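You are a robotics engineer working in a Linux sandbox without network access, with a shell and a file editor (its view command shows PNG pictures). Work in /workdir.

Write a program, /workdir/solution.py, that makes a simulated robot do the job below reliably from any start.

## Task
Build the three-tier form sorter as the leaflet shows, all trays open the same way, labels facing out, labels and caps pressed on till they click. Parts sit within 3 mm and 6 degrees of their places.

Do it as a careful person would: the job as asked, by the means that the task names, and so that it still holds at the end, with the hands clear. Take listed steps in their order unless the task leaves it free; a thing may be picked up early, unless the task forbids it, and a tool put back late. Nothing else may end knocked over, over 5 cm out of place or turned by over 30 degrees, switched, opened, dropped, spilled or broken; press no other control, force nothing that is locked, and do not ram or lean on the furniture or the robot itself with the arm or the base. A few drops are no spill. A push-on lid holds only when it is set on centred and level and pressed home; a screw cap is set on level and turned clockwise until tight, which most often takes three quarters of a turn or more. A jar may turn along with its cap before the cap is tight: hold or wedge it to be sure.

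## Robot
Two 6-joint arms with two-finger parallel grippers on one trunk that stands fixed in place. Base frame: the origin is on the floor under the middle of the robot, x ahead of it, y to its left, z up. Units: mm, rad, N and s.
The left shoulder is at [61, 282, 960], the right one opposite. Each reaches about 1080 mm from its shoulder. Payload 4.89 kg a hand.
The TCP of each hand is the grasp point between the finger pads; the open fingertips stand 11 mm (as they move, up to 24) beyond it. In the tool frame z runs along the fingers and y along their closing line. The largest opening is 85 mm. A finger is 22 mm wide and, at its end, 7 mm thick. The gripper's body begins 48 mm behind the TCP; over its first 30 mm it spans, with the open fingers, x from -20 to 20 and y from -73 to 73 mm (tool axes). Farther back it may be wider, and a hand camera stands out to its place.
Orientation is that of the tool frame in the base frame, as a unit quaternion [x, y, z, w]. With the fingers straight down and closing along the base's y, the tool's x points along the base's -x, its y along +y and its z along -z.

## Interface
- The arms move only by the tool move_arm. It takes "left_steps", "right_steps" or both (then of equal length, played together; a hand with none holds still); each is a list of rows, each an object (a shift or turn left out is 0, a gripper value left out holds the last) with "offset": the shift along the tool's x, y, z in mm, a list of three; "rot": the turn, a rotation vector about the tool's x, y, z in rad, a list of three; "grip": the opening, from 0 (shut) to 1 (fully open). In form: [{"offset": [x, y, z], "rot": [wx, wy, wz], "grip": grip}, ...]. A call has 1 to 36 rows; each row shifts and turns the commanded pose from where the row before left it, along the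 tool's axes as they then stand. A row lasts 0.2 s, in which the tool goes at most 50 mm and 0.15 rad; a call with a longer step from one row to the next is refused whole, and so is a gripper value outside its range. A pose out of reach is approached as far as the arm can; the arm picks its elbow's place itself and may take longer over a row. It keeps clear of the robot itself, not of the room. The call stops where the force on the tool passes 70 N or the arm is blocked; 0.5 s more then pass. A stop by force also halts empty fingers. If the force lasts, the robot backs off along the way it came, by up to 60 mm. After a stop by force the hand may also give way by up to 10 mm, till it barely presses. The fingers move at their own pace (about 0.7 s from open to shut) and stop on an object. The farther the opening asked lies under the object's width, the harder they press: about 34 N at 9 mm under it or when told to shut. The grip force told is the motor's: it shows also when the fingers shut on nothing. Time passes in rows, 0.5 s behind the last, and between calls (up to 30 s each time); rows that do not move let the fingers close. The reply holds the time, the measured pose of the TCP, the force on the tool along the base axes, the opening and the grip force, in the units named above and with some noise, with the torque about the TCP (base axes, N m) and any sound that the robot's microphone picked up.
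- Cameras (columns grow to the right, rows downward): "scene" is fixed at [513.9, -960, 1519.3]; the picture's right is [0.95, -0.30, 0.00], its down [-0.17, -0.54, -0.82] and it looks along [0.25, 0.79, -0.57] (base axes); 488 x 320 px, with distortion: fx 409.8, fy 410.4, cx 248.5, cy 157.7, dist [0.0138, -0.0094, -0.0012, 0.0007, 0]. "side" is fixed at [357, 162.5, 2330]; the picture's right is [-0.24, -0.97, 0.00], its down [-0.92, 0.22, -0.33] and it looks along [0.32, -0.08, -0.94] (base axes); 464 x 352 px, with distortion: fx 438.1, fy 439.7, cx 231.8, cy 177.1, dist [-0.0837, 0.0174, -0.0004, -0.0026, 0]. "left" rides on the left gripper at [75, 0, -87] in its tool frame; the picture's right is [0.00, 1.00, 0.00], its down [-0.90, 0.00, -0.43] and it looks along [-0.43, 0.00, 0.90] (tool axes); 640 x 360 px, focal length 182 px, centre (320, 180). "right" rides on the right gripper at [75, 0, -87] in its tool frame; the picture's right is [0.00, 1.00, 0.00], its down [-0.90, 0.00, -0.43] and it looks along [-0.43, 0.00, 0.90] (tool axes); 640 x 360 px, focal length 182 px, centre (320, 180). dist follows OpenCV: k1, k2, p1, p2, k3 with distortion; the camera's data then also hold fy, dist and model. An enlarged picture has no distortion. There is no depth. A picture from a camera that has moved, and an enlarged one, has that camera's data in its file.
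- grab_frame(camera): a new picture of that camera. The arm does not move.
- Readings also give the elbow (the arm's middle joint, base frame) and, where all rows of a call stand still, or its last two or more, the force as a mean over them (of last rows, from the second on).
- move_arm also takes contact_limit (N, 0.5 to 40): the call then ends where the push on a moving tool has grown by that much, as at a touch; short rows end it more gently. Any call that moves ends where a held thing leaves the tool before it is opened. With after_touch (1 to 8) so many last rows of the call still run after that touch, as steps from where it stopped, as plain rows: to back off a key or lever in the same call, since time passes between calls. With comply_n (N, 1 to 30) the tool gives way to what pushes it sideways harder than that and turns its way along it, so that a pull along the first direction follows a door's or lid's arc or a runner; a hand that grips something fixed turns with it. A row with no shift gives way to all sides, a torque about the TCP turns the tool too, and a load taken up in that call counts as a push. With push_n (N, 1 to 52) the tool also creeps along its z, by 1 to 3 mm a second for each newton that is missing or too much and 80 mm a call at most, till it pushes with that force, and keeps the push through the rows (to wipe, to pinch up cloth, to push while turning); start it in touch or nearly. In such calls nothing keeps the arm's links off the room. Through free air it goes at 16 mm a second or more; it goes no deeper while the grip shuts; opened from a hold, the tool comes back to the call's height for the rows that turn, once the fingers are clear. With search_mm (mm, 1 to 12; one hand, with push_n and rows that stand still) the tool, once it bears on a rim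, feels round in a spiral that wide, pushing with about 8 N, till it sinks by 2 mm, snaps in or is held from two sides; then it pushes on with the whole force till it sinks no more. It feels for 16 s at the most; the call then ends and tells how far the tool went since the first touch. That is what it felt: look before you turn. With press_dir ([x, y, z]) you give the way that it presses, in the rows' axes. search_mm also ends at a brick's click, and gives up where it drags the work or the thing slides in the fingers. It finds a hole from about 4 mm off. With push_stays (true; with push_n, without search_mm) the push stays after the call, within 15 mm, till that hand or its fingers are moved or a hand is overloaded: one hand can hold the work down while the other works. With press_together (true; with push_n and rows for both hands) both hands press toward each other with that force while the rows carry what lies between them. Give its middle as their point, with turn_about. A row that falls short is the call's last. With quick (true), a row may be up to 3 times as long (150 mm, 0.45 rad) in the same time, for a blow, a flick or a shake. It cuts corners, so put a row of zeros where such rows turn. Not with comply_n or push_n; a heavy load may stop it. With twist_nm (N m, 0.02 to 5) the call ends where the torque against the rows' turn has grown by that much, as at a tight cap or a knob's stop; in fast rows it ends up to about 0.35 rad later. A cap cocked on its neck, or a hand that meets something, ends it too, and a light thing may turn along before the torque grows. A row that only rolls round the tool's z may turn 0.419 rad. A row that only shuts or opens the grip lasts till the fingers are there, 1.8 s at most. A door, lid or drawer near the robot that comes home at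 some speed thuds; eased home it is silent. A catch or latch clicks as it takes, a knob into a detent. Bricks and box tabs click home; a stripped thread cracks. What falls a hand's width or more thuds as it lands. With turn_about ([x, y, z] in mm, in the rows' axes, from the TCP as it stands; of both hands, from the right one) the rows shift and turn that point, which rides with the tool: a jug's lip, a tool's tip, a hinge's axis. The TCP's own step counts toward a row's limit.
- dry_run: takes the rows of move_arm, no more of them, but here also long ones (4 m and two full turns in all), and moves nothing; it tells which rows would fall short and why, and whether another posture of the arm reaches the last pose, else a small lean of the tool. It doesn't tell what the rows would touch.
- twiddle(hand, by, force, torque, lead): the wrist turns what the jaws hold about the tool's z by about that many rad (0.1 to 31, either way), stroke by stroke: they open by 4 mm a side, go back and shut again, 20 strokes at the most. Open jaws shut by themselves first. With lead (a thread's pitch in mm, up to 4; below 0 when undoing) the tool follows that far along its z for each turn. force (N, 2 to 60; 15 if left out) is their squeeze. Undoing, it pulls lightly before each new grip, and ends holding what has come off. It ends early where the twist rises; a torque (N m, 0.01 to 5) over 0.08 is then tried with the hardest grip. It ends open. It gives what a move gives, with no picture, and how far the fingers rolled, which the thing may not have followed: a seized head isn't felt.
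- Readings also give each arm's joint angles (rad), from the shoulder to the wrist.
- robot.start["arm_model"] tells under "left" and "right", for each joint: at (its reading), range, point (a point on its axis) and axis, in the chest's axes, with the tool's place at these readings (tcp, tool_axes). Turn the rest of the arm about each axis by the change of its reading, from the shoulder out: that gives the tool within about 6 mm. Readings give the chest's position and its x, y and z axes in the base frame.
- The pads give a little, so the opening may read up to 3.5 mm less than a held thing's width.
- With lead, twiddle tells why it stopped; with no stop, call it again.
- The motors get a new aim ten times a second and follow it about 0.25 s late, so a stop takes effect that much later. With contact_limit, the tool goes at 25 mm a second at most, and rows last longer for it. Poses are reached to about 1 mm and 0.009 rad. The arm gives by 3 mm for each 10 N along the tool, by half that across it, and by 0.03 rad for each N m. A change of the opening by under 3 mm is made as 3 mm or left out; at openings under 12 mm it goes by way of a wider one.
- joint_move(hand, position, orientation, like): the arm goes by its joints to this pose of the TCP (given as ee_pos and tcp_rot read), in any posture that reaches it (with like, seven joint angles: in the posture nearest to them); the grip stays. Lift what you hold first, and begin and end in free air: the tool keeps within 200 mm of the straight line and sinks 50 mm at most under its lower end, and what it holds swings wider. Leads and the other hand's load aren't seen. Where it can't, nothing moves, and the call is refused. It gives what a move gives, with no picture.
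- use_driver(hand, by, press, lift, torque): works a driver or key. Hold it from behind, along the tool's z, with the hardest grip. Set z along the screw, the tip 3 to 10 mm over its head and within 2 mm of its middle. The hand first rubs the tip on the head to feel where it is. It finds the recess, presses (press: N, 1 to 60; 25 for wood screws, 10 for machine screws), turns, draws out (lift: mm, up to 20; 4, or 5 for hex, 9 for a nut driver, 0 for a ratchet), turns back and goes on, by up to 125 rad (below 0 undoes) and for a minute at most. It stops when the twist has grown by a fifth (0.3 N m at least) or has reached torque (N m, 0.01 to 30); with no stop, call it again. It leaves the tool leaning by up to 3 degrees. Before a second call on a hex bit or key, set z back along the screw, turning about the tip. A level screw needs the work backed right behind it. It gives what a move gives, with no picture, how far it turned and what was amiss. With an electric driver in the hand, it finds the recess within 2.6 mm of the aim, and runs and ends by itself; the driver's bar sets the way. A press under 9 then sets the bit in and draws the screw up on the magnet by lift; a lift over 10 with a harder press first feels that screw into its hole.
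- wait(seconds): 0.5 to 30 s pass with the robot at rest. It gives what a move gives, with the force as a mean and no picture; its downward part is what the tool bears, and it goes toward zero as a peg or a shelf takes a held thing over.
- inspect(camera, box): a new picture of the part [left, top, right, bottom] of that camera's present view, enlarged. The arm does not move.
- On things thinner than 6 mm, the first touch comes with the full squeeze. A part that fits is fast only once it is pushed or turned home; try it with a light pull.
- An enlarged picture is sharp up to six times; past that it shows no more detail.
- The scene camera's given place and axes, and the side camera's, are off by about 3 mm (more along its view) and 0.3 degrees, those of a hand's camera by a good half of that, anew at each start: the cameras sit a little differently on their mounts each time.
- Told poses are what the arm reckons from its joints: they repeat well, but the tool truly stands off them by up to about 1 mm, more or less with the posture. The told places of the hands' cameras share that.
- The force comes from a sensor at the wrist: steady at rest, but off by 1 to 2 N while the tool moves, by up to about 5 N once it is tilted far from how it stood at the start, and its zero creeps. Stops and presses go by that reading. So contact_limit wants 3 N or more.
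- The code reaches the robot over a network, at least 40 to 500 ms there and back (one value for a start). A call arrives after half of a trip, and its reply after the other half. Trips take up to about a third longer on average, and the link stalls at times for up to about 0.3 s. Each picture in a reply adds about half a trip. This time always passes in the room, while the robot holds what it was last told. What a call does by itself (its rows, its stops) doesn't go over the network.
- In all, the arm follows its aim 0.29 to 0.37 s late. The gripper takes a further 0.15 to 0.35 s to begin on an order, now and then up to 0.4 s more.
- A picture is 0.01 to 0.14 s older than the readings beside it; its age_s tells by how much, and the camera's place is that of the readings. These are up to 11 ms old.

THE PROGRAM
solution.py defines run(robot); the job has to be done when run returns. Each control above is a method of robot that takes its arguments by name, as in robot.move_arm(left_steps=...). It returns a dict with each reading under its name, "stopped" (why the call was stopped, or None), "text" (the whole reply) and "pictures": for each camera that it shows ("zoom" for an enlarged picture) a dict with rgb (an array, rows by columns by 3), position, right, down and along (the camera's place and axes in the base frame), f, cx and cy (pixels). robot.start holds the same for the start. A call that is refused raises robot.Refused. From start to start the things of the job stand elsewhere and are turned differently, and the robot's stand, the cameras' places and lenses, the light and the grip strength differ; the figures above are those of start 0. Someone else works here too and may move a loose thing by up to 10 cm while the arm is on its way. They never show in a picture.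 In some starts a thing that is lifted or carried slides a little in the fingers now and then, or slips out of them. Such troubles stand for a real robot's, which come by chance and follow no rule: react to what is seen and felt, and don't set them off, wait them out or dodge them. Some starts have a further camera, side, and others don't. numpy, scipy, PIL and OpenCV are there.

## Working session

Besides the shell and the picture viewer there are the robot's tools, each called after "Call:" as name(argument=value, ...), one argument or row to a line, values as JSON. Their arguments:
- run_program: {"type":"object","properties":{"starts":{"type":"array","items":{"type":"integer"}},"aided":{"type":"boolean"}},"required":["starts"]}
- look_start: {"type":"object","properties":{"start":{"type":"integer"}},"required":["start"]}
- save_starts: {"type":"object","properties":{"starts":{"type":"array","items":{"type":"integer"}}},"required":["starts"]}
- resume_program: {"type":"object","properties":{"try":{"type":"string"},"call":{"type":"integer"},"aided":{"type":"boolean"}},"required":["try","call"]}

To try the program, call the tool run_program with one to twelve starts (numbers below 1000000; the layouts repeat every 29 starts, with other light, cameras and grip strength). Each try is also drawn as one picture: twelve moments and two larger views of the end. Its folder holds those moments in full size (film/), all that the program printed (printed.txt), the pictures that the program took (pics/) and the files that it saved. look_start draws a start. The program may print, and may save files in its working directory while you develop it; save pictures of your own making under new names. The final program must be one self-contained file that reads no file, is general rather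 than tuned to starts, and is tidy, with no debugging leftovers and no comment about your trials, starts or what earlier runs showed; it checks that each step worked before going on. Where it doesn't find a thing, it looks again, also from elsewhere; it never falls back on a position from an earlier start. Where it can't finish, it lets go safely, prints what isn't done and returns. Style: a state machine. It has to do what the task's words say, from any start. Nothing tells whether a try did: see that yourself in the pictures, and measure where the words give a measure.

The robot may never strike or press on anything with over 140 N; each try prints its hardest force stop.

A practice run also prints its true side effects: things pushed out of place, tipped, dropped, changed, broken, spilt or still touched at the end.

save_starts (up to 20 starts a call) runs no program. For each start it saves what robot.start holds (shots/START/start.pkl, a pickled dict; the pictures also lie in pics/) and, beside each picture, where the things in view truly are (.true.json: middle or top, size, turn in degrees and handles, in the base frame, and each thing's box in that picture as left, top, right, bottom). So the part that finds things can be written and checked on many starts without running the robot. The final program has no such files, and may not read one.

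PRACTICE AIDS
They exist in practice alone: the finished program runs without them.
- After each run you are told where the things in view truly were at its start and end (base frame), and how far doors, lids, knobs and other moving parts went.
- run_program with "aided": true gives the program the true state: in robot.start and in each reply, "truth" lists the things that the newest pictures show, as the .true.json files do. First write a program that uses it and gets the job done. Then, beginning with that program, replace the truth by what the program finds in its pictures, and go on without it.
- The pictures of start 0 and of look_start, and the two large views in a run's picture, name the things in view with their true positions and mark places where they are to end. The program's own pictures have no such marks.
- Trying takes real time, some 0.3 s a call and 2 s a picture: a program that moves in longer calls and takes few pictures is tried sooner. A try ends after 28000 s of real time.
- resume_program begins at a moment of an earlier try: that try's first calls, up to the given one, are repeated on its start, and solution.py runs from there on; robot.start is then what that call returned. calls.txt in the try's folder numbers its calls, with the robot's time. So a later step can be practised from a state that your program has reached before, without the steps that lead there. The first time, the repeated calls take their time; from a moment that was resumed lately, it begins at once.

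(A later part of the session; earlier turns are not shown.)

```bash
cd /workdir && wc -l dev/*.py && cat mk.sh && ls tmp runs | head -120
```

```text
   172 dev/a_math.py
   115 dev/b_shape.py
    41 dev/base0.py
   238 dev/c_view.py
    99 dev/d_parts.py
    28 dev/e1.py
    25 dev/e2.py
     6 dev/e3.py
    28 dev/e4.py
    36 dev/e5.py
    29 dev/e6.py
    34 dev/e7.py
    21 dev/e8.py
    97 dev/e_kinds.py
   395 dev/f_find.py
   156 dev/g_arm.py
   119 dev/h_bench.py
   313 dev/i_plan.py
   346 dev/j_eyes.py
   368 dev/k_work.py
    71 dev/x_rig.py
    84 dev/z_dev.py
  2821 total
#!/bin/bash
# mk.sh [checkpoint|-] [experiment file]
cd /workdir; cat dev/[a-w]_*.py dev/z_dev.py > solution.py
R="None"; [ -n "$1" ] && [ "$1" != "-" ] && R="'/workdir/$1'"
echo "RESUME = $R" >> solution.py
[ -n "$2" ] && cat $2 >> solution.py
python3 -m pyflakes solution.py 2>/dev/null; python3 -c "import ast;ast.parse(open('solution.py').read())" && wc -l solution.py
runs:
003_start10
004_start10
005_start10
006_start10
007_start10
008_start10
009_start10
010_start10
011_start10
012_start29
012_start31
012_start34
012_start38
012_start40
012_start44
013_start29
013_start31
013_start34
013_start38
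013_start40
014_start0
014_start12
014_start15
014_start18
014_start21
014_start23
014_start4
014_start7
015_start0
015_start10
015_start12
015_start18
015_start4
015_start7
016_start10
016_start12
016_start18
017_start12
018_start12
019_start12
020_start0
020_start1
020_start11
020_start12
020_start15
020_start2
020_start23
020_start3
020_start5
020_start6
020_start8
020_start9
021_start11
021_start12
021_start4
021_start5
021_start7
021_start8

tmp:
a.png
b.png
ba.pkl
ba.py
c.py
fake.py
fing.py
hs.py
k.py
kv.py
lg.sh
lib.py
m1.py
meas.py
mont.py
mount.pkl
o1.txt
ortho.py
p1.py
p2.py
reach.py
sh.py
sheet.py
side_0.png
side_12.png
side_18.png
side_24.png
side_6.png
sub.py
t1.py
t10.py
t11.py
t12.py
t13.py
t14.py
t15.py
t16.py
t17.py
t18.py
t2.py
t3.py
t4.py
t5.py
t6.py
t7.py
t8.py
t9.py
tr.py
tri.py
x1.py
x2.py
x3.py
x4.py
```

```bash
cd /workdir && cat dev/a_math.py dev/b_shape.py dev/c_view.py
```

```text
"""Builds the three-tier form sorter that the leaflet shows. Units: mm, rad, N."""
import collections
import functools
import itertools
import math

import cv2
import numpy as np
from scipy import ndimage
from scipy.spatial.transform import Rotation

X, Y, Z = np.eye(3)
HANDS = ("left", "right")
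DOWN = np.diag([-1.0, 1.0, -1.0])


class Setback(Exception):
    """A step did not work out; it may be tried again after a new look."""


# ------------------------------------------------------------------ frames

def unit(v):
    v = np.asarray(v, float)
    return v / (np.linalg.norm(v, axis=-1, keepdims=True) + 1e-12)


def turn(rotvec):
    return Rotation.from_rotvec(np.array(rotvec, float)).as_matrix()


def rotvec(R):
    return Rotation.from_matrix(np.array(R)).as_rotvec()


def wrap(angle):
    return (angle + np.pi) % (2 * np.pi) - np.pi


def frame(p=(0, 0, 0), R=None):
    T = np.eye(4)
    T[:3, 3] = p
    if R is not None:
        T[:3, :3] = R
    return T


def flat_frame(x, y, z, yaw):
    return frame((x, y, z), turn(Z * yaw))


def inverse(T):
    return frame(-T[:3, :3].T @ T[:3, 3], T[:3, :3].T)


def apply(T, points):
    return np.asarray(points, float) @ T[:3, :3].T + T[:3, 3]


def placed(poses, points):
    """Points (m, 3) as each of the poses (n, 4, 4) carries them."""
    return points @ np.swapaxes(poses[:, :3, :3], 1, 2) + poses[:, None, :3, 3]


def shifted(T, by):
    """The frame moved along the base axes."""
    return frame(T[:3, 3] + by, T[:3, :3])


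def yaw_of(T):
    return math.atan2(T[1, 0], T[0, 0])


def angle_between(a, b):
    return math.acos(float(np.clip(unit(a) @ unit(b), -1, 1)))


def axes_from(z, y):
    """Axes with this z, and y as near to the given one as may be."""
    z = unit(z)
    x = unit(np.cross(y, z))
    return np.column_stack([x, np.cross(z, x), z])


def swing(a, b):
    """The least turn that takes direction a to direction b."""
    axis = np.cross(a, b)
    if np.linalg.norm(axis) < 1e-9:
        axis = np.cross(a, X if abs(unit(a)[0]) < 0.9 else Y)
    return turn(unit(axis) * angle_between(a, b))


def gap_between(A, B):
    """Distance and angle between two frames."""
    return (float(np.linalg.norm(A[:3, 3] - B[:3, 3])),
            float(np.linalg.norm(rotvec(A[:3, :3].T @ B[:3, :3]))))


def blend(A, B, share):
    return frame(A[:3, 3] + share * (B[:3, 3] - A[:3, 3]),
                 A[:3, :3] @ turn(share * rotvec(A[:3, :3].T @ B[:3, :3])))


# -------------------------------------------------------------- kinematics

class Kinematics:
    """One arm, in the posture with the elbow up and the wrist ahead of the forearm."""

    def __init__(self, start, hand):
        model = start["arm_model"][hand]
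        used = [0, 1, 3, 4, 5, 6]
        point = np.array(model["point"], float)[used] + start["chest position"]
        axis = np.array(model["axis"], float)[used]
        tcp = np.array(model["tcp"], float) + start["chest position"]
        self.range = np.array(model["range"], float)[used]
        self.base = point[0]
        self.side = 1.0 if self.base[1] > 0 else -1.0
        across = unit(axis[1])
        self.lateral = (point - self.base) @ across
        plane = point - self.lateral[:, None] * across
        self.upper = np.linalg.norm(plane[2] - plane[1])
        self.fore = np.linalg.norm(plane[3] - plane[2])
        self.wrist = abs((point[5] - point[4]) @ unit(axis[4]))
        self.hand = -(point[4] - tcp) @ np.array(model["tool_axes"][2], float)

    def _plane(self, heading):
        c, s, o = np.cos(heading), np.sin(heading), np.zeros_like(heading)
        return np.stack([c, s, o], -1), np.stack([-s, c, o], -1)

    def solve(self, poses):
        """Joint angles for tool poses (n, 4, 4), and how much room is left to the limits."""
        poses = np.asarray(poses).reshape(-1, 4, 4)
        x, z = poses[:, :3, 0], poses[:, :3, 2]
        centre = poses[:, :3, 3] - self.hand * z - self.base
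        radius = np.maximum(np.hypot(centre[:, 0], centre[:, 1]), 1.0)
        heading = (np.arctan2(centre[:, 1], centre[:, 0])
                   - np.arcsin(np.clip(self.lateral[4] / radius, -1, 1)))
        u, n = self._plane(heading)
        e = unit(np.cross(z, n))
        w = centre - self.wrist * e
        out, up = (w * u).sum(1), w[:, 2]
        span = np.hypot(out, up)
        elbow = np.arccos(np.clip((span ** 2 - self.upper ** 2 - self.fore ** 2)
                                  / (2 * self.upper * self.fore), -1, 1))
        lift = np.arctan2(out, up) - np.arctan2(self.fore * np.sin(elbow),
                                                self.upper + self.fore * np.cos(elbow))
        pitch = lift + elbow + np.arctan2(e[:, 2], (e * u).sum(1))
        sway = np.arccos(np.clip(-self.side * (z * n).sum(1), -1, 1))
        roll = self.side * np.arctan2((np.cross(z, e) * x).sum(1), -(e * x).sum(1))
        q = np.stack([-self.side * heading, lift, elbow, pitch, sway, roll], 1)
        room = np.minimum(q - self.range[:, 0], self.range[:, 1] - q).min(1)
        room = np.minimum(room, np.minimum(elbow - 0.12, np.sin(sway) - 0.3))
        return q, room

    def links(self, q):
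        """Tool poses and the points along the arm for joint angles (n, 6)."""
        q = np.asarray(q, float).reshape(-1, 6)
        u, n = self._plane(-self.side * q[:, 0])

        def ray(angle):
            return np.sin(angle)[:, None] * u + np.cos(angle)[:, None] * Z

        elbow = self.base + self.upper * ray(q[:, 1])
        end = elbow + self.fore * ray(q[:, 1] + q[:, 2])
        e = ray(q[:, 1] + q[:, 2] - q[:, 3] + np.pi / 2)
        bend = end + self.lateral[4] * n
        centre = bend + self.wrist * e
        z = np.sin(q[:, 4:5]) * np.cross(n, e) - self.side * np.cos(q[:, 4:5]) * n
        x = -np.cos(q[:, 5:6]) * e + self.side * np.sin(q[:, 5:6]) * np.cross(z, e)
        poses = np.tile(np.eye(4), (len(q), 1, 1))
        poses[:, :3] = np.stack([x, np.cross(z, x), z, centre + self.hand * z], -1)
        return poses, dict(n=n, e=e, z=z, elbow=elbow, end=end, bend=bend, centre=centre)


# ------------------------------------------------------------------ shapes

class Shape:
    """A body of boxes (three ranges each) and upright rods (x, y, z0, z1, r0, r1).

    Rings (x, y, z, r) and closed paths are further lines that show on it.
    """

    def __init__(self, boxes=(), rods=(), rings=(), paths=(), pitch=4.0):
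        boxes = np.sort(np.array(boxes, float).reshape(-1, 3, 2), axis=2)
        self.low, self.high = boxes[..., 0], boxes[..., 1]
        self.rods = np.array(rods, float).reshape(-1, 6)
        self.radii = self.rods[:, 4:].max(1)
        self.pitch = pitch
        lines = [np.zeros((0, 2, 3))]
        lines += [self._box_lines(low, high) for low, high in zip(self.low, self.high)]
        lines += [self._ring(x, y, z, r) for x, y, z0, z1, r0, r1 in self.rods
                  for z, r in ((z0, r0), (z1, r1))]
        creases = np.concatenate(lines)
        self.lines = np.concatenate(
            [creases[self._is_crease(creases)]] + [self._ring(*ring) for ring in rings]
            + [self._line(a, b) for path in paths for a, b in zip(path, np.roll(path, 1, 0))])
        self.points = self.lines[:, 0]
        self.pieces = [np.array(list(itertools.product(*ranges))) for ranges in boxes]
        self.pieces += [np.vstack([self._ring(x, y, z0, r0)[::2, 0], self._ring(x, y, z1, r1)[::2, 0]])
                        for x, y, z0, z1, r0, r1 in self.rods]
        extent = np.vstack([self.points, self.low, self.high])
        self.least, self.most = extent.min(0), extent.max(0)
        self.middle = (self.least + self.most) / 2
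        self.size = float(np.linalg.norm(self.most - self.middle))
        self.round = len(boxes) == 0

    def _line(self, a, b):
        a, b = np.array(a, float), np.array(b, float)
        count = max(1, round(np.linalg.norm(b - a) / self.pitch))
        points = a + (np.arange(count)[:, None] + 0.5) / count * (b - a)
        return np.stack([points, np.tile(unit(b - a), (count, 1))], 1)

    def _ring(self, x, y, z, r):
        angle = np.linspace(0, 2 * np.pi, max(16, round(7 * r / self.pitch)), endpoint=False)
        c, s, o = np.cos(angle), np.sin(angle), np.zeros_like(angle)
        return np.stack([np.stack([x + r * c, y + r * s, z + o], 1), np.stack([-s, c, o], 1)], 1)

    def _box_lines(self, low, high):
        corners = np.array(list(itertools.product((0, 1), repeat=3)))
        return np.concatenate([self._line(np.where(a, high, low), np.where(b, high, low))
                               for a, b in itertools.combinations(corners, 2)
                               if np.abs(a - b).sum() == 1])

    def _is_crease(self, lines):
        points, along = lines[:, 0], lines[:, 1]
        u = np.where(np.abs(along[:, 2:]) > 0.9, X, Z)
        v = np.cross(along, u)
        filled = sum(self.distance(points + 0.4 * (a * u + b * v)) < 0
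                     for a in (-1, 1) for b in (-1, 1))
        return filled % 2 == 1

    def distance(self, points):
        """How far the points lie outside the body."""
        nearest = np.full(points.shape[:-1], np.inf)
        for low, high in zip(self.low, self.high):
            out = np.maximum(low - points, points - high)
            far = np.maximum(out, 0)
            nearest = np.minimum(nearest, np.sqrt(np.einsum("...i,...i", far, far))
                                 + np.minimum(out.max(-1), 0))
        for (x, y, z0, z1), r in zip(self.rods[:, :4], self.radii):
            a = np.hypot(points[..., 0] - x, points[..., 1] - y) - r
            b = np.maximum(z0 - points[..., 2], points[..., 2] - z1)
            nearest = np.minimum(nearest, np.hypot(np.maximum(a, 0), np.maximum(b, 0))
                                 + np.minimum(np.maximum(a, b), 0))
        return nearest

    def hides(self, points, eye, slack=0.3):
        """Whether the body, made smaller by the slack, stands between the eye and each point."""
        way = (eye - points)[:, None] + 1e-7
        p = points[:, None]
        a, b = (self.low + slack - p) / way, (self.high - slack - p) / way
        enter, leave = np.minimum(a, b).max(2), np.maximum(a, b).min(2)
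        hidden = (np.maximum(enter, 0) < np.minimum(leave, 1)).any(1)
        off = p[..., :2] - self.rods[:, :2]
        run = (way[..., :2] ** 2).sum(2)
        mid = -(off * way[..., :2]).sum(2) / run
        radii = self.rods[:, 4:].min(1) - slack
        half = np.sqrt(np.maximum(mid ** 2 - ((off ** 2).sum(2) - radii ** 2) / run, 0))
        a = (self.rods[:, 2] + slack - p[..., 2]) / way[..., 2]
        b = (self.rods[:, 3] - slack - p[..., 2]) / way[..., 2]
        enter = np.maximum(np.minimum(a, b), mid - half)
        leave = np.minimum(np.maximum(a, b), mid + half)
        return hidden | (np.maximum(enter, 0) < np.minimum(leave, 1)).any(1)

    def outline(self, eye):
        """The points and directions of the lines that the eye sees."""
        lines = [self.lines]
        for x, y, z0, z1, r0, r1 in self.rods:
            span = math.hypot(eye[0] - x, eye[1] - y)
            if span > 1.5 * r0:
                for side in (-1, 1):
                    angle = math.atan2(eye[1] - y, eye[0] - x) + side * math.acos(r0 / span)
                    c, s = math.cos(angle), math.sin(angle)
                    lines.append(self._line((x + r0 * c, y + r0 * s, z0),
                                            (x + r1 * c, y + r1 * s, z1)))
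        lines = np.concatenate(lines)
        return lines[~self.hides(lines[:, 0], eye)]

    def sketches(self, poses, eye):
        """A few points and directions of its lines, hidden or not, for each of the poses."""
        lines = [(*line, 0.0) for line in self.lines[::1 + len(self.lines) // (14 if self.round else 50)]]
        for x, y, z0, z1, r0, r1 in self.rods if self.round else ():
            lines += [(*line, side * (r0 + r1) / 2) for side in (-1, 1)
                      for line in self._line((x, y, z0), (x, y, z1))[::2]]
        points, along, radii = (np.array(column) for column in zip(*lines))
        points, along = placed(poses, points), along @ np.swapaxes(poses[:, :3, :3], 1, 2)
        return points + radii[:, None] * unit(np.cross(along, points - eye)), along


# ---------------------------------------------------------------- pictures

def told_camera(picture):
    axes = np.column_stack([picture["right"], picture["down"], picture["along"]])
    u, _, vt = np.linalg.svd(axes)
    return frame(picture["position"], u @ vt)


def in_sight(points, eye, bodies):
    """Which points (n, 3) have none of the bodies (shape, pose) between them and the eye."""
    free = np.ones(len(points), bool)
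    way = points - eye
    length = np.einsum("ij,ij->i", way, way) + 1e-9
    for shape, pose in bodies:
        middle = apply(pose, shape.middle) - eye
        miss = middle - way * np.clip(way @ middle / length, 0, 1)[:, None]
        near = free & (np.einsum("ij,ij->i", miss, miss) < shape.size ** 2)
        if near.any():
            back = inverse(pose)
            free[near] = ~shape.hides(apply(back, points[near]), apply(back, eye), 0.05)
    return free


class View:
    """A picture, the camera that took it, and the bodies (shape, pose) that may block it."""

    def __init__(self, picture, camera, blockers=()):
        rgb = np.asarray(picture["rgb"])[..., :3].astype(np.float32)
        self.height, self.width = rgb.shape[:2]
        self.f, self.cx, self.cy = picture["f"], picture["cx"] - 0.5, picture["cy"] - 0.5
        self.move(camera)
        self.blockers = list(blockers)
        self.tone = np.log(cv2.GaussianBlur(rgb, (0, 0), 0.8) + 14.0)
        self.light, self.warmth = self._wood()
        self.masks = {}

    def move(self, camera):
        self.camera, self.eye = camera, camera[:3, 3]

    def _wood(self):
        """The brightness and the warmth (red over blue) of the bare wood."""
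        r, g, b = self.tone[::4, ::4].reshape(-1, 3).T
        wood = (r - b > 0.18) & (r - g > -0.12) & (r - g < 0.35) & (g - b > 0.12) & (g > 4.0)
        if wood.mean() < 0.01:
            return float(np.percentile(g, 75)), 0.45
        return float(np.median(g[wood])), float(np.median((r - b)[wood]))

    def mask(self, colour):
        """The pixels that have a colour, as ones among zeros."""
        if colour not in self.masks:
            r, g, b = cv2.split(self.tone)
            plain = (r - b < 0.45 * self.warmth) & (b - r < 0.38) & (np.abs(2 * g - r - b) < 0.24)
            brightest = np.maximum(np.maximum(r, g), b)
            self.masks[colour] = {
                "red": lambda: (r - g > 0.4) & (r - g > 1.6 * (g - b)),
                "green": lambda: (g - r > 0.17) & (g - b > 0.08),
                "blue": lambda: (b - r > 0.25) & (b - g > 0.08),
                "black": lambda: plain & (g < self.light - 0.3) | (brightest < self.light - 0.95),
                "pale": lambda: plain & (g >= self.light - 0.3),
                "wood": lambda: ((r - b > 0.6 * self.warmth) & (r - g < 0.4) & (g - r < 0.15)
                                 & (g > self.light - 0.8)),
            }[colour]().astype(np.uint8)
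        return self.masks[colour]

    def shows(self, colour, points):
        """Whether the picture has the colour where these points lie."""
        uv = self.project(points)
        return (self.read(self.mask(colour), uv) > 0) & self.inside(uv)

    def project(self, points):
        v = (np.asarray(points, float) - self.eye) @ self.camera[:3, :3]
        depth = np.maximum(v[..., 2], 1e-3)
        return np.stack([self.cx + self.f * v[..., 0] / depth,
                         self.cy + self.f * v[..., 1] / depth], -1)

    def rays(self, uv):
        uv = np.asarray(uv, float)
        v = np.stack([(uv[..., 0] - self.cx) / self.f, (uv[..., 1] - self.cy) / self.f,
                      np.ones(uv.shape[:-1])], -1)
        return unit(v @ self.camera[:3, :3].T)

    def on_level(self, uv, z):
        d = self.rays(uv)
        return self.eye + d * ((z - self.eye[2]) / np.minimum(d[..., 2:], -1e-3))

    def scale(self, point):
        """Pixels to the millimetre at this point."""
        return self.f / max((np.asarray(point) - self.eye) @ self.camera[:3, 2], 30.0)

    def inside(self, uv, border=3):
        return ((uv[..., 0] >= border) & (uv[..., 0] < self.width - border)
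                & (uv[..., 1] >= border) & (uv[..., 1] < self.height - border))

    def sees(self, points, blockers=()):
        """Which points (n, 3) lie in the picture with nothing known in front of them."""
        seen = self.inside(self.project(points))
        seen[seen] = in_sight(points[seen], self.eye, [*self.blockers, *blockers])
        return seen

    def read(self, image, uv):
        """The image's values at any array of pixel places."""
        flat = np.clip(uv.reshape(-1, 2), -9999, 9999).astype(np.float32)
        count = len(flat)
        flat = np.pad(flat, ((0, -count % 256 + 256), (0, 0))).reshape(-1, 256, 2)
        out = cv2.remap(image, flat, None, cv2.INTER_LINEAR, borderMode=cv2.BORDER_REPLICATE)
        return out.reshape(-1, *image.shape[2:])[:count].reshape(*uv.shape[:-1], *image.shape[2:])

    def steps(self, uv, normal, count, spacing):
        """How strongly the colour changes across each point, from -count to count steps."""
        along = spacing * np.arange(-count - 1, count + 2)
        tangent = normal[:, None, ::-1] * (1, -1)
        line = uv[:, None] + along[:, None] * normal[:, None]
        profile = sum(self.read(self.tone, line + k * tangent) for k in (-2, -1, 0, 1, 2)) / 5
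        change = (profile[:, 2:] - profile[:, :-2]) / 2
        light = change.mean(2, keepdims=True)
        return np.sqrt(light[..., 0] ** 2 + 2.5 * ((change - light) ** 2).sum(2))

    def blobs(self, colour, level, width, least, most, known=()):
        """Middles of the patches of a colour that are as wide and as large (mm, mm2) as asked.

        What lies within the outline of a known set of points is left out.
        """
        mask = self.mask(colour).copy()
        for points in known:
            points = points[(points - self.eye) @ self.camera[:3, 2] > 20]
            if len(points) > 2:
                hull = cv2.convexHull(np.clip(self.project(points), -9999, 9999).astype(np.int32))
                cv2.fillConvexPoly(mask, hull, 0)
                cv2.polylines(mask, [hull], True, 0, 1 + int(4 * self.scale(points.mean(0))))
        scale = self.scale(self.on_level((self.width / 2, self.height / 3), level))
        disc = cv2.getStructuringElement(cv2.MORPH_ELLIPSE, (1 + 2 * int(0.4 * width * scale),) * 2)
        _, _, stats, middles = cv2.connectedComponentsWithStats(cv2.morphologyEx(mask, cv2.MORPH_OPEN, disc))
        found = []
        for pixels, uv in zip(stats[1:, cv2.CC_STAT_AREA], middles[1:]):
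            point = self.on_level(uv, level)
            area = pixels * (self.rays(uv) @ self.camera[:3, 2]) / self.scale(point) ** 2
            if least < area < most and self.sees(point[None])[0]:
                found.append(uv)
        return found


# ------------------------------------------------- fitting shapes to edges

Fit = collections.namedtuple("Fit", "pose share count")
EDGE = 0.022
CHANCE = np.random.default_rng(1).uniform(-1, 1, (1500, 6))


def nudged(pose, step, axes, about):
    """The pose shifted by step[:3] and turned by step[3:] round a point, in the given axes."""
    R = turn(axes @ step[3:])
    return frame(about + axes @ step[:3] + R @ (pose[:3, 3] - about), R @ pose[:3, :3])


def edge_table(shape, pose, views, blockers, about, reach, count):
    """For each line point that is seen: how a change of pose moves it, and the edges near it."""
    rates, strengths = [np.zeros((0, 6))], [np.zeros((0, 2 * count + 1))]
    for view in views:
        lines = shape.outline(apply(inverse(pose), view.eye))
        points, along = apply(pose, lines[:, 0]), lines[:, 1] @ pose[:3, :3].T
        seen = view.sees(points, blockers)
        seen &= np.linalg.norm(np.cross(along, unit(points - view.eye)), axis=1) > 0.2
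        if not seen.any():
            continue
        points, uv = points[seen], view.project(points[seen])
        normal = unit(view.project(points + 0.1 * along[seen]) - uv)[:, ::-1] * (1, -1)
        spacing = max(1.0, reach * view.scale(points.mean(0)) / count)
        rate = np.stack([((view.project(points + 0.1 * e) - uv) * normal).sum(1)
                         for e in (X, Y, Z)], 1) / (0.1 * spacing)
        rates.append(np.hstack([rate, np.cross(points - about, rate)]))
        strengths.append(view.steps(uv, normal, count, spacing))
    return np.concatenate(rates), np.concatenate(strengths)


def nearest_edges(strength):
    """Offset and clearness of the likeliest edge in each row of the table."""
    count = strength.shape[1] // 2 - 1
    mid = strength[:, 1:-1]
    peak = (mid >= strength[:, :-2]) & (mid > strength[:, 2:])
    clear = peak * mid ** 2 / (mid ** 2 + EDGE ** 2)
    offsets = np.arange(-count, count + 1)
    best = (clear * np.exp(-0.5 * (offsets / count) ** 2)).argmax(1)
    row = np.arange(len(best))
    a, b, c = (strength[row, best + k] for k in range(3))
    fine = np.clip(0.5 * (a - c) / np.minimum(a - 2 * b + c, -1e-9), -0.5, 0.5)
    return offsets[best] + fine, clear[row, best]


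def best_step(rate, strength, spread):
    """The change of pose within the spread that lays the most lines on edges."""
    count = strength.shape[1] // 2
    thin = slice(None, None, 1 + len(rate) // 500)
    clear = strength[thin] ** 2 / (strength[thin] ** 2 + 4 * EDGE ** 2)
    row, best = np.arange(len(clear)), np.zeros(6)
    for width in (1.0, 0.35, 0.12):
        steps = np.vstack([best, best + width * spread * CHANCE])
        column = np.clip(np.rint(steps @ rate[thin].T) + count, 0, 2 * count).astype(int)
        worth = clear[row, column].mean(1) - 0.004 * ((steps / spread) ** 2).sum(1)
        best = steps[worth.argmax()]
    return best


def fit(shape, pose, views, spread, blockers=(), axes=np.eye(3), about=None):
    """Moves a shape onto the edges in the views.

    The spread tells how far the pose may be off: three shifts and three turns in the given axes.
    The result tells which share of the visible line points, of how many, lies on an edge.
    """
    spread = np.maximum(np.array(spread, float), 1e-6)
    about = apply(pose, shape.middle) if about is None else about
    basis = np.kron(np.eye(2), axes)
    reach = spread[:3].max() + min(shape.size, 100) * spread[3:].max()
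    total = np.zeros(6)

    def table(reach, count):
        rate, strength = edge_table(shape, nudged(pose, total, axes, about), views, blockers,
                                    about + axes @ total[:3], reach, count)
        return rate @ basis, strength

    for share in (1.0, 0.3):
        rate, strength = table(1.3 * share * reach, 16)
        if len(rate) < 8:
            return Fit(pose, 0.0, 0)
        total += best_step(rate, strength, share * spread)
    for count in (5, 4, 3, 3):
        rate, strength = table(0.0, count)
        offset, clear = nearest_edges(strength)
        step = np.zeros(6)
        for _ in range(4):
            weight = clear / (1 + (offset - rate @ step) ** 2 / (0.25 * count) ** 2)
            weight /= 1 + len(rate) / 60
            step = np.linalg.solve((rate.T * weight) @ rate + np.diag(1 / spread ** 2),
                                   (rate.T * weight) @ offset - total / spread ** 2)
        total += step
    on_edge = clear * (np.abs(offset - rate @ step) < 1.2)
    return Fit(nudged(pose, total, axes, about), on_edge.sum() / max(len(rate), 1), len(rate))
```

```bash
cd /workdir && cat dev/d_parts.py dev/e_kinds.py dev/g_arm.py
```

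```text
# ------------------------------------------------------ the parts of the kit

TRAY_HEIGHT, TIER = 36.0, 76.0
HOLES = [(90.0, 91.0), (90.0, -91.0), (-90.0, 91.0), (-90.0, -91.0)]
GUIDE_X = 70.0
RAIL_RISERS, RAIL_CAPS = (-115.0, -69.0, -23.0, 115.0), (23.0, 69.0)
BOARD_TOP, RAIL_TOP, HOLDER_Y = 8.0, 24.0, 50.0


def tray_shape(guides):
    """Origin under the middle of the floor, x toward the back wall."""
    boxes = [[(-117, 117), (-83, 83), (0, 3)], [(114, 117), (-80, 80), (3, 36)],
             [(-117, -114), (-80, 80), (3, 16)], [(-117, -114), (-15, 15), (16, 26)]]
    for side in (-1, 1):
        boxes.append([(-117, 117), (80 * side, 83 * side), (3, 36)])
        for way in (-1, 1) if guides else ():
            boxes.append([(GUIDE_X + 4.5 * way, GUIDE_X + 6.5 * way), (72 * side, 80 * side), (3, 36)])
    return Shape(boxes, rods=[(x, y, 0, 36, 9.5, 9.5) for x, y in HOLES],
                 rings=[(x, y, 36, 4.25) for x, y in HOLES], pitch=6)


def rack_shape(side):
    """A packing board with its rail; origin on the table under the middle of the rail."""
    boxes = [[(-140, 140), (-255 * side, 75 * side), (0, BOARD_TOP)],
             [(-130, 130), (-12, 12), (BOARD_TOP, RAIL_TOP)]]
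    for way in (-1, 1) if side < 0 else ():
        boxes.append([(-50, 50), (2.6 * way - HOLDER_Y, 8.5 * way - HOLDER_Y), (BOARD_TOP, 20)])
    return Shape(boxes, pitch=8)


PLAIN_TRAY, TOP_TRAY = tray_shape(False), tray_shape(True)
RISER_SHAPE = Shape(rods=[(0, 0, -20, 20, 7, 7), (0, 0, -29, 29, 4, 4), (0, 0, 29, 34, 4, 2),
                          (0, 0, -34, -29, 2, 4)], rings=[(0, 0, 34, 2), (0, 0, -34, 2)], pitch=2)
CAP_SHAPE = Shape(rods=[(0, 0, -7, 3, 9, 9), (0, 0, 3, 7, 9, 6), (0, 0, -12.5, -7, 4, 4),
                        (0, 0, -15, -12.5, 2.5, 4)],
                  rings=[(0, 0, 3, 9), (0, 0, 7, 6), (0, 0, -15, 2.5)], pitch=2)
LABEL_SHAPE = Shape([[(-5.75, 5.75), (-28.75, 28.75), (-9.75, 9.75)]], pitch=2.5)
DIVIDER_SHAPE = Shape([[(-2, 2), (-78.5, 78.5), (-20, 20)]], pitch=4)


# ---------------------------------------------------------------- the hand

def finger_tip(opening):
    """How far the fingertips stand beyond the TCP."""
    return math.sqrt(57.5 ** 2 - (opening / 2 - 5.6) ** 2) - 33.0


def finger_lines(opening):
    """The outline of the two finger plates as the hand's own camera sees it."""
    tip, paths = finger_tip(opening), []
    for side in (-1, 1):
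        y, back = side * opening / 2, side * (opening / 2 + 6.5)
        paths += [[(-11, y, tip - 24), (-11, y, tip - 8)], [(-4, y, tip), (4, y, tip)],
                  [(10.15, y + side, tip - 2.2), (10.15, back - side, tip - 2.2)],
                  [(11, back, tip - 15), (11, back, tip - 7)],
                  [(11, y + 2.5 * side, tip - 37.5), (11, back - 0.5 * side, tip - 37.5)]]
    return Shape(paths=paths, pitch=1.0)


@functools.lru_cache(maxsize=None)
def hand_shape(opening):
    """What the hand hides from a camera."""
    tip, half = finger_tip(opening), opening / 2
    boxes = [[(-21, 21), (-43, 43), (-100, -47)]]
    for side in (-1, 1):
        for x, y0, y1, z0, z1 in ((11.3, half + 0.3, half + 7.3, tip - 38, tip + 0.3),
                                  (8, half + 7, half + 15, tip - 45, tip - 5),
                                  (20, half - 1, half + 36, tip - 60, tip - 38),
                                  (20, half * 0.6 - 1, half + 36, -95, tip - 48)):
            boxes.append([(-x, x), (side * y0, side * y1), (z0, z1)])
    return Shape(boxes, rods=[(0, 0, -290, -100, 42, 42)], pitch=100)


@functools.lru_cache(maxsize=None)
def hand_balls(opening):
    """Balls (x, y, z, r) in the tool frame that fill the gripper, its camera and the last joint."""
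    tip, half = finger_tip(opening), opening / 2
    balls = [(0, 0, z, 43) for z in range(-130, -281, -30)]
    balls += [(81, 0, -107, 24), (58, 0, -121, 17), (-40, 0, -100, 22), (-40, 0, -122, 22)]
    for side in (-1, 1):
        balls += [(x, side * (half + y), tip - 0.5, 0.5)
                  for x in (-10.5, -5, 0, 5, 10.5) for y in (0.5, 6.5)]
        balls += [(x, side * (half + 3.5), tip - z, 3.5)
                  for x in (-7.5, 0, 7.5) for z in (4, 10, 16, 23, 31)]
        balls += [(x, side * (half + 9.5), tip - z, 4.5) for x in (-3.5, 3.5) for z in (12, 20, 29)]
        balls += [(0, side * (half + 14), tip - 38, 10), (0, side * 8, -66, 20), (0, side * 22, -85, 22)]
        for x in (-7, 7):
            balls += [(x, side * (half + 8), tip - 49, 13), (x, side * (half + 21), tip - 52, 13),
                      (x, side * (half / 2 + 29), tip / 2 - 64, 15)]
    return np.array(balls, float)


@functools.lru_cache(maxsize=None)
def grip_balls(width, spare):
    """The hand as it stands open round a thing, with its fingertips as they shut on it."""
    shut = hand_balls(width)
    return np.vstack([hand_balls(min(width + spare, 85)), shut[shut[:, 3] < 1]])


# ------------------------------------------- how each kind may be held and laid

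def pinches(shape, middle, closing, ahead, angles, reaches, slides):
    """Tool poses in a part's frame, with the width held and a cost for a poor hold.

    The fingers close along one axis through the middle and point along `ahead`, turned about
    that axis by the angles. Their tips pass the middle by a reach and stand aside by a slide.
    """
    middle, closing = np.array(middle, float), unit(closing)
    run = np.arange(0, 43, 0.1)
    half = run[np.argmax(shape.distance(middle + run[:, None] * closing) > -1e-6)]
    pad = np.array([(x, 0, -z) for x in range(-10, 11, 2) for z in range(1, 36, 2)], float)
    pad[:, 2] += finger_tip(2 * half)
    balls = hand_balls(round(2 * half + 6))
    found = []
    for angle, reach, slide in itertools.product(angles, reaches, slides):
        R = axes_from(turn(closing * math.radians(angle)) @ ahead, closing)
        pose = frame(middle + R @ (slide, 0, reach - finger_tip(2 * half)), R)
        touched = pad[shape.distance(apply(pose, pad + (half - 0.25) * Y)) < 0]
        free = (shape.distance(apply(pose, balls[:, :3])) - balls[:, 3]).min()
        if len(touched) >= 6 and free > 1.5:
            spread = np.linalg.norm(touched - touched.mean(0), axis=1).mean()
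            x, _, z = touched.mean(0)
            cost = 3.5 / spread + 3 / min(11 - abs(x), finger_tip(2 * half) - z) + 0.01 * abs(slide)
            found += [(pose, 2 * half, cost), (pose @ frame(R=turn(Z * np.pi)), 2 * half, cost)]
    return found


class Kind:
    """What like parts share: the shape, the turns that leave it as it was, holds and rests."""

    def __init__(self, shape, turns, holds, rests, entry):
        self.shape, self.entry = shape, entry
        self.turns = np.array([frame(R=R) for R in turns])
        self.holds, self.widths, self.costs = (np.array(column) for column in zip(*holds))
        turned = shape.distance(shape.points @ rests[0].T * (-1, -1, 1) @ rests[0])
        self.period = np.pi if turned.max() < 0.5 else 2 * np.pi
        self.rests = [frame(Z * -(shape.points @ R[2]).min(), R) for R in rests]


def make_kinds():
    """The kinds of parts; `entry` is how far above its seat a part first meets its mate."""
    spins = [turn(Z * angle) for angle in np.radians(np.arange(0, 360, 20))]
    flips = [np.eye(3), turn(X * np.pi), turn(Y * np.pi), turn(Z * np.pi)]
    circle, side = np.arange(0, 360, 11.25), turn(Y * np.pi / 2)
    kinds = {}
    for name, shape in (("tray", PLAIN_TRAY), ("top tray", TOP_TRAY)):
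        holds = [hold for y in (-81.5, 81.5) for hold in pinches(
            shape, (0, y, 20), Y, -Z, range(-40, 41, 10), (5, 9), (-16, 0, 16))]
        kinds[name] = Kind(shape, flips[:1], holds, flips[:1], 14)
    holds = [hold for z in (0, 9) for hold in pinches(
        RISER_SHAPE, (0, 0, z), Y, -Z, (0, 15, 30, 40, 45, 50, 60, 75, 90), (0, 4, 9, 14), (-5, -3.5, 0, 3.5, 5))]
    holds += pinches(RISER_SHAPE, (0, 0, 0), Z, X, (0,), (2.5, 4.5), (-6, 0, 6))
    kinds["riser"] = Kind(RISER_SHAPE, spins + [R @ flips[1] for R in spins], holds, [side], 14)
    holds = pinches(CAP_SHAPE, (0, 0, -1), Y, -Z, circle[:17], (1.5, 4, 6.5), (-7, -3.5, 0, 3.5, 7))
    holds += pinches(CAP_SHAPE, (0, 0, -4), Z, X, (0,), (4, 7), (-4, 0, 4))
    kinds["cap"] = Kind(CAP_SHAPE, spins, holds, [side], 8)
    holds = pinches(LABEL_SHAPE, (0, 0, 0), Y, -Z, circle, (-2.2, 0.5, 3.2, 7), (-8, -3, 0, 3, 8))
    for y in (-14, 0, 14):
        holds += pinches(LABEL_SHAPE, (0, y, 0), X, -Z, circle, (1, 6), (0,))
        holds += pinches(LABEL_SHAPE, (0, y, 0), Z, X, circle, (-1, 3), (-8, 0, 8))
    kinds["label"] = Kind(LABEL_SHAPE, flips[:1], holds, [flips[0], side, side.T], 10)
    holds = [hold for y in (0, 25, 50) for hold in pinches(
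        DIVIDER_SHAPE, (0, y, 10), X, -Z, range(-50, 51, 10), (8, 14), (0,))]
    for y in (30, 55):
        holds += pinches(DIVIDER_SHAPE, (0, y, 0), Z, X, range(-45, 46, 15), (0.6, 4, 9), (0,))
    kinds["divider"] = Kind(DIVIDER_SHAPE, flips, holds, [flips[0], side], 33)
    return kinds


class Part:
    """One thing of the kit.

    Its pose is None till it is sighted, and rough till it is sure. A doubtful part has been looked
    at, but it is not clear which way round it lies. A stray one has left the place where it was
    packed. Its homes are the poses in which a hole or a slot would hold it, and its seat is set
    once it is built in.
    """

    def __init__(self, name, kind, colour):
        self.name, self.kind, self.colour = name, kind, colour
        self.shape = kind.shape
        self.pose = self.seat = None
        self.sure = self.doubtful = self.stray = self.laid_out = self.clicked = False
        self.last_seen, self.homes = None, {}

    def lose(self):
        self.pose, self.sure = None, False

    def offsets(self, goal):
        """How each of its points stands off its place at the goal, were it turned the nearest way."""
        poses = goal @ self.kind.turns
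        nearest = poses[np.einsum("nij,ij->n", poses[:, :3, :3], self.pose[:3, :3]).argmax()]
        points = self.shape.points * (Z if self.shape.round else 1)
        return apply(self.pose, points) - apply(nearest, points)


# ---------------------------------------------------------------- the arms

ROW_SHIFT, ROW_TURN = 45.0, 0.14


def paced(leg, tail):
    """Poses along a leg, one for each row, so that the tool starts and stops gently."""
    gaps = [gap_between(a, b) for a, b in zip(leg, leg[1:])]
    lengths = np.cumsum([0] + [max(d / ROW_SHIFT, a / ROW_TURN, 1e-9) for d, a in gaps])
    for count in itertools.count(1):
        k = np.arange(count)
        steps = np.minimum(0.97, 0.35 * np.minimum(k + 1, count - k))
        if steps.sum() >= lengths[-1]:
            break
    marks = np.cumsum(steps) * lengths[-1] / steps.sum()
    if tail and lengths[-1] - np.append(0, marks)[-2] > 0.13:
        marks = np.insert(marks, -1, marks[-1] - 0.06)
    places = np.interp(marks, lengths, np.arange(len(leg)))
    return [blend(leg[i], leg[i + 1], place - i)
            for place, i in zip(places, np.minimum(places.astype(int), len(leg) - 2))]


class Arm:
    """One arm with its gripper and camera, and what it holds."""

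    def __init__(self, robot, hand):
        self.robot, self.hand = robot, hand
        self.kinematics = Kinematics(robot.start, hand)
        self.load = self.hold = None
        self.clicked = False
        self.gains = np.ones(3)
        self._read(robot.start)
        self.mount = inverse(self.pose) @ told_camera(robot.start["pictures"][hand])
        self.trim = np.eye(4)

    def _read(self, reply):
        self.pose = frame(reply[self.hand + "_ee_pos"],
                          Rotation.from_quat(reply[self.hand + "_tcp_rot"]).as_matrix())
        self.opening = reply[self.hand + "_gripper_width"]
        self.force = np.array(reply[self.hand + "_wrist_force"], float)
        heard = str(reply.get("heard", ""))
        self.clicked |= "snap" in heard or "click" in heard
        if self.load is not None:
            self.load.pose = self.pose @ inverse(self.hold)

    def _run(self, rows, **options):
        """Plays the rows; tells why they stopped, if they did."""
        for first in range(0, len(rows), 36):
            reply = self.robot.move_arm(**{self.hand + "_steps": rows[first:first + 36]}, **options)
            self._read(reply)
            if reply["stopped"]:
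                return reply["stopped"]
        return None

    def _rows(self, legs, tail):
        poses = [self.pose] + [pose for leg in legs for pose in paced(leg, tail and leg is legs[-1])]
        steps = [inverse(a) @ b for a, b in zip(poses, poses[1:])]
        return [{"offset": step[:3, 3].tolist(), "rot": rotvec(step[:3, :3]).tolist()} for step in steps]

    def travel(self, legs, opening=None):
        """Follows a route through free air, setting the fingers on its last leg."""
        rows = self._rows(legs, True)
        if opening is not None:
            rows[-min(len(rows), 6)]["grip"] = opening / 85
        stopped, goal = self._run(rows), legs[-1][-1]
        if not stopped and gap_between(self.pose, goal)[0] > 2:
            stopped = self._run(self._rows([[self.pose, goal]], True))
        distance, angle = gap_between(self.pose, goal)
        if stopped or distance > 6 or angle > 0.06:
            raise Setback(f"the {self.hand} arm fell short: {stopped}")

    def go(self, pose):
        self.travel([[self.pose, pose]])

    def feel(self, pose, limit):
        """Goes slowly to the pose; tells whether something was touched on the way."""
        stopped = self._run(self._rows([[self.pose, pose]], False), contact_limit=limit)
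        if stopped and "left the tool" in stopped:
            raise Setback(f"the {self.hand} arm fell short: {stopped}")
        return bool(stopped)

    def grip(self, opening):
        self._run([{"grip": min(opening / 85, 1.0)}])

    def rise(self, by):
        """Goes straight up, as far as the arm reaches."""
        poses = np.array([shifted(self.pose, Z * height) for height in np.linspace(by, 1, 8)])
        self.go(poses[np.argmax(self.kinematics.solve(poses)[1] > 0.02)])

    def push(self, force, rows, slide=(0, 0, 0), **options):
        """Pushes straight down with this force for so many rows, sliding so far meanwhile."""
        row = {"offset": (np.array(slide) @ self.pose[:3, :3] / rows).tolist()}
        return self._run([row] * rows, push_n=force, press_dir=(-self.pose[2, :3]).tolist(), **options)

    def camera(self, poses):
        return poses @ self.mount @ self.trim

    def glimpse(self, poses, points):
        """Where points lie in the camera's whole picture, for tool poses (n, 4, 4)."""
        picture, camera = self.robot.start["pictures"][self.hand], self.camera(poses)
        v = (np.reshape(points, (-1, 3)) - camera[..., None, :3, 3]) @ camera[..., :3, :3]
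        return (picture["cx"], picture["cy"]) + picture["f"] * v[..., :2] / np.maximum(v[..., 2:], 1.0)

    def picture(self, point=None, radius=0.0):
        """The whole picture, or the enlarged part of it that shows a ball round the point."""
        if point is None:
            picture = self.robot.grab_frame(camera=self.hand)["pictures"][self.hand]
        else:
            size = np.array(self.robot.start["pictures"][self.hand]["rgb"].shape[1::-1], float)
            axes = self.camera(self.pose)[:3, :3].T
            uv = self.glimpse(self.pose, point + radius * np.vstack([axes, -axes]))
            half = size * np.clip((np.ptp(uv, axis=0) / size).max(), 1 / 6, 1) / 2
            middle = np.clip((uv.min(0) + uv.max(0)) / 2, half, size - half)
            box = np.append(middle - half, middle + half).tolist()
            picture = self.robot.inspect(camera=self.hand, box=box)["pictures"]["zoom"]
        self.pose = told_camera(picture) @ inverse(self.mount)
        return dict(picture, rgb=np.asarray(picture["rgb"])[..., :3] * self.gains)

    def calibrate(self):
        """Finds how the camera truly sits and its colour cast, by how it sees the open fingers."""
        views = [View(self.picture(apply(self.pose, (0, y, 5)), 14), self.mount) for y in (-45, 45)]
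        found = fit(finger_lines(self.opening), np.eye(4), views, [4.5] * 3 + [0.004] * 3,
                    about=self.mount[:3, 3])
        if found.share < 0.7:
            raise Setback(f"the {self.hand} camera does not show its fingers")
        self.trim = inverse(self.mount) @ inverse(found.pose) @ self.mount
        plate = np.array([(11, y, z) for y in (44.5, 46, 47.5) for z in range(-8, 5)], float)
        grey = np.exp(np.median([view.read(view.tone, view.project(apply(found.pose, plate * (1, side, 1))))
                                 for view, side in zip(views, (-1, 1))], (0, 1))) - 14
        self.gains = self.gains * np.clip(grey.mean() / grey, 0.75, 1.33)
        note("gains", self.hand, (100 * self.gains).round(), found.share)

    def hand_balls(self):
        """Balls in the tool frame that fill the hand and its load."""
        balls = hand_balls(round(min(self.opening, 85)))
        if self.load is None:
            return balls
        points = self.load.shape.points
        points = apply(inverse(self.hold), points[::1 + len(points) // 70])
        return np.vstack([balls, np.column_stack([points, np.zeros(len(points))])])

    def link_balls(self, q):
        """Middles (n, m, 3) and radii of balls that fill the arm for joint angles (n, 6)."""
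        _, at = self.kinematics.links(q)
        lateral, n, e, z = self.kinematics.lateral, at["n"], at["e"], at["z"]
        outward = n * self.kinematics.side
        rods = [(self.kinematics.base + lateral[1] * n, at["elbow"] + lateral[1] * n, 65, 6),
                (at["elbow"] + 10 * outward, at["elbow"] + lateral[1] * n, 70, 3),
                (at["elbow"] + lateral[3] * n, at["end"] + lateral[3] * n, 55, 9),
                (at["end"] + 8 * outward, at["bend"], 55, 4),
                (at["bend"] - 20 * e, at["centre"], 55, 3),
                (at["centre"] - 20 * z, at["centre"] + 150 * z, 53, 4)]
        middles = [a + share * (b - a) for a, b, _, count in rods for share in np.linspace(0, 1, count)]
        return np.stack(middles, 1), np.repeat([rod[2] for rod in rods], [rod[3] for rod in rods])
```

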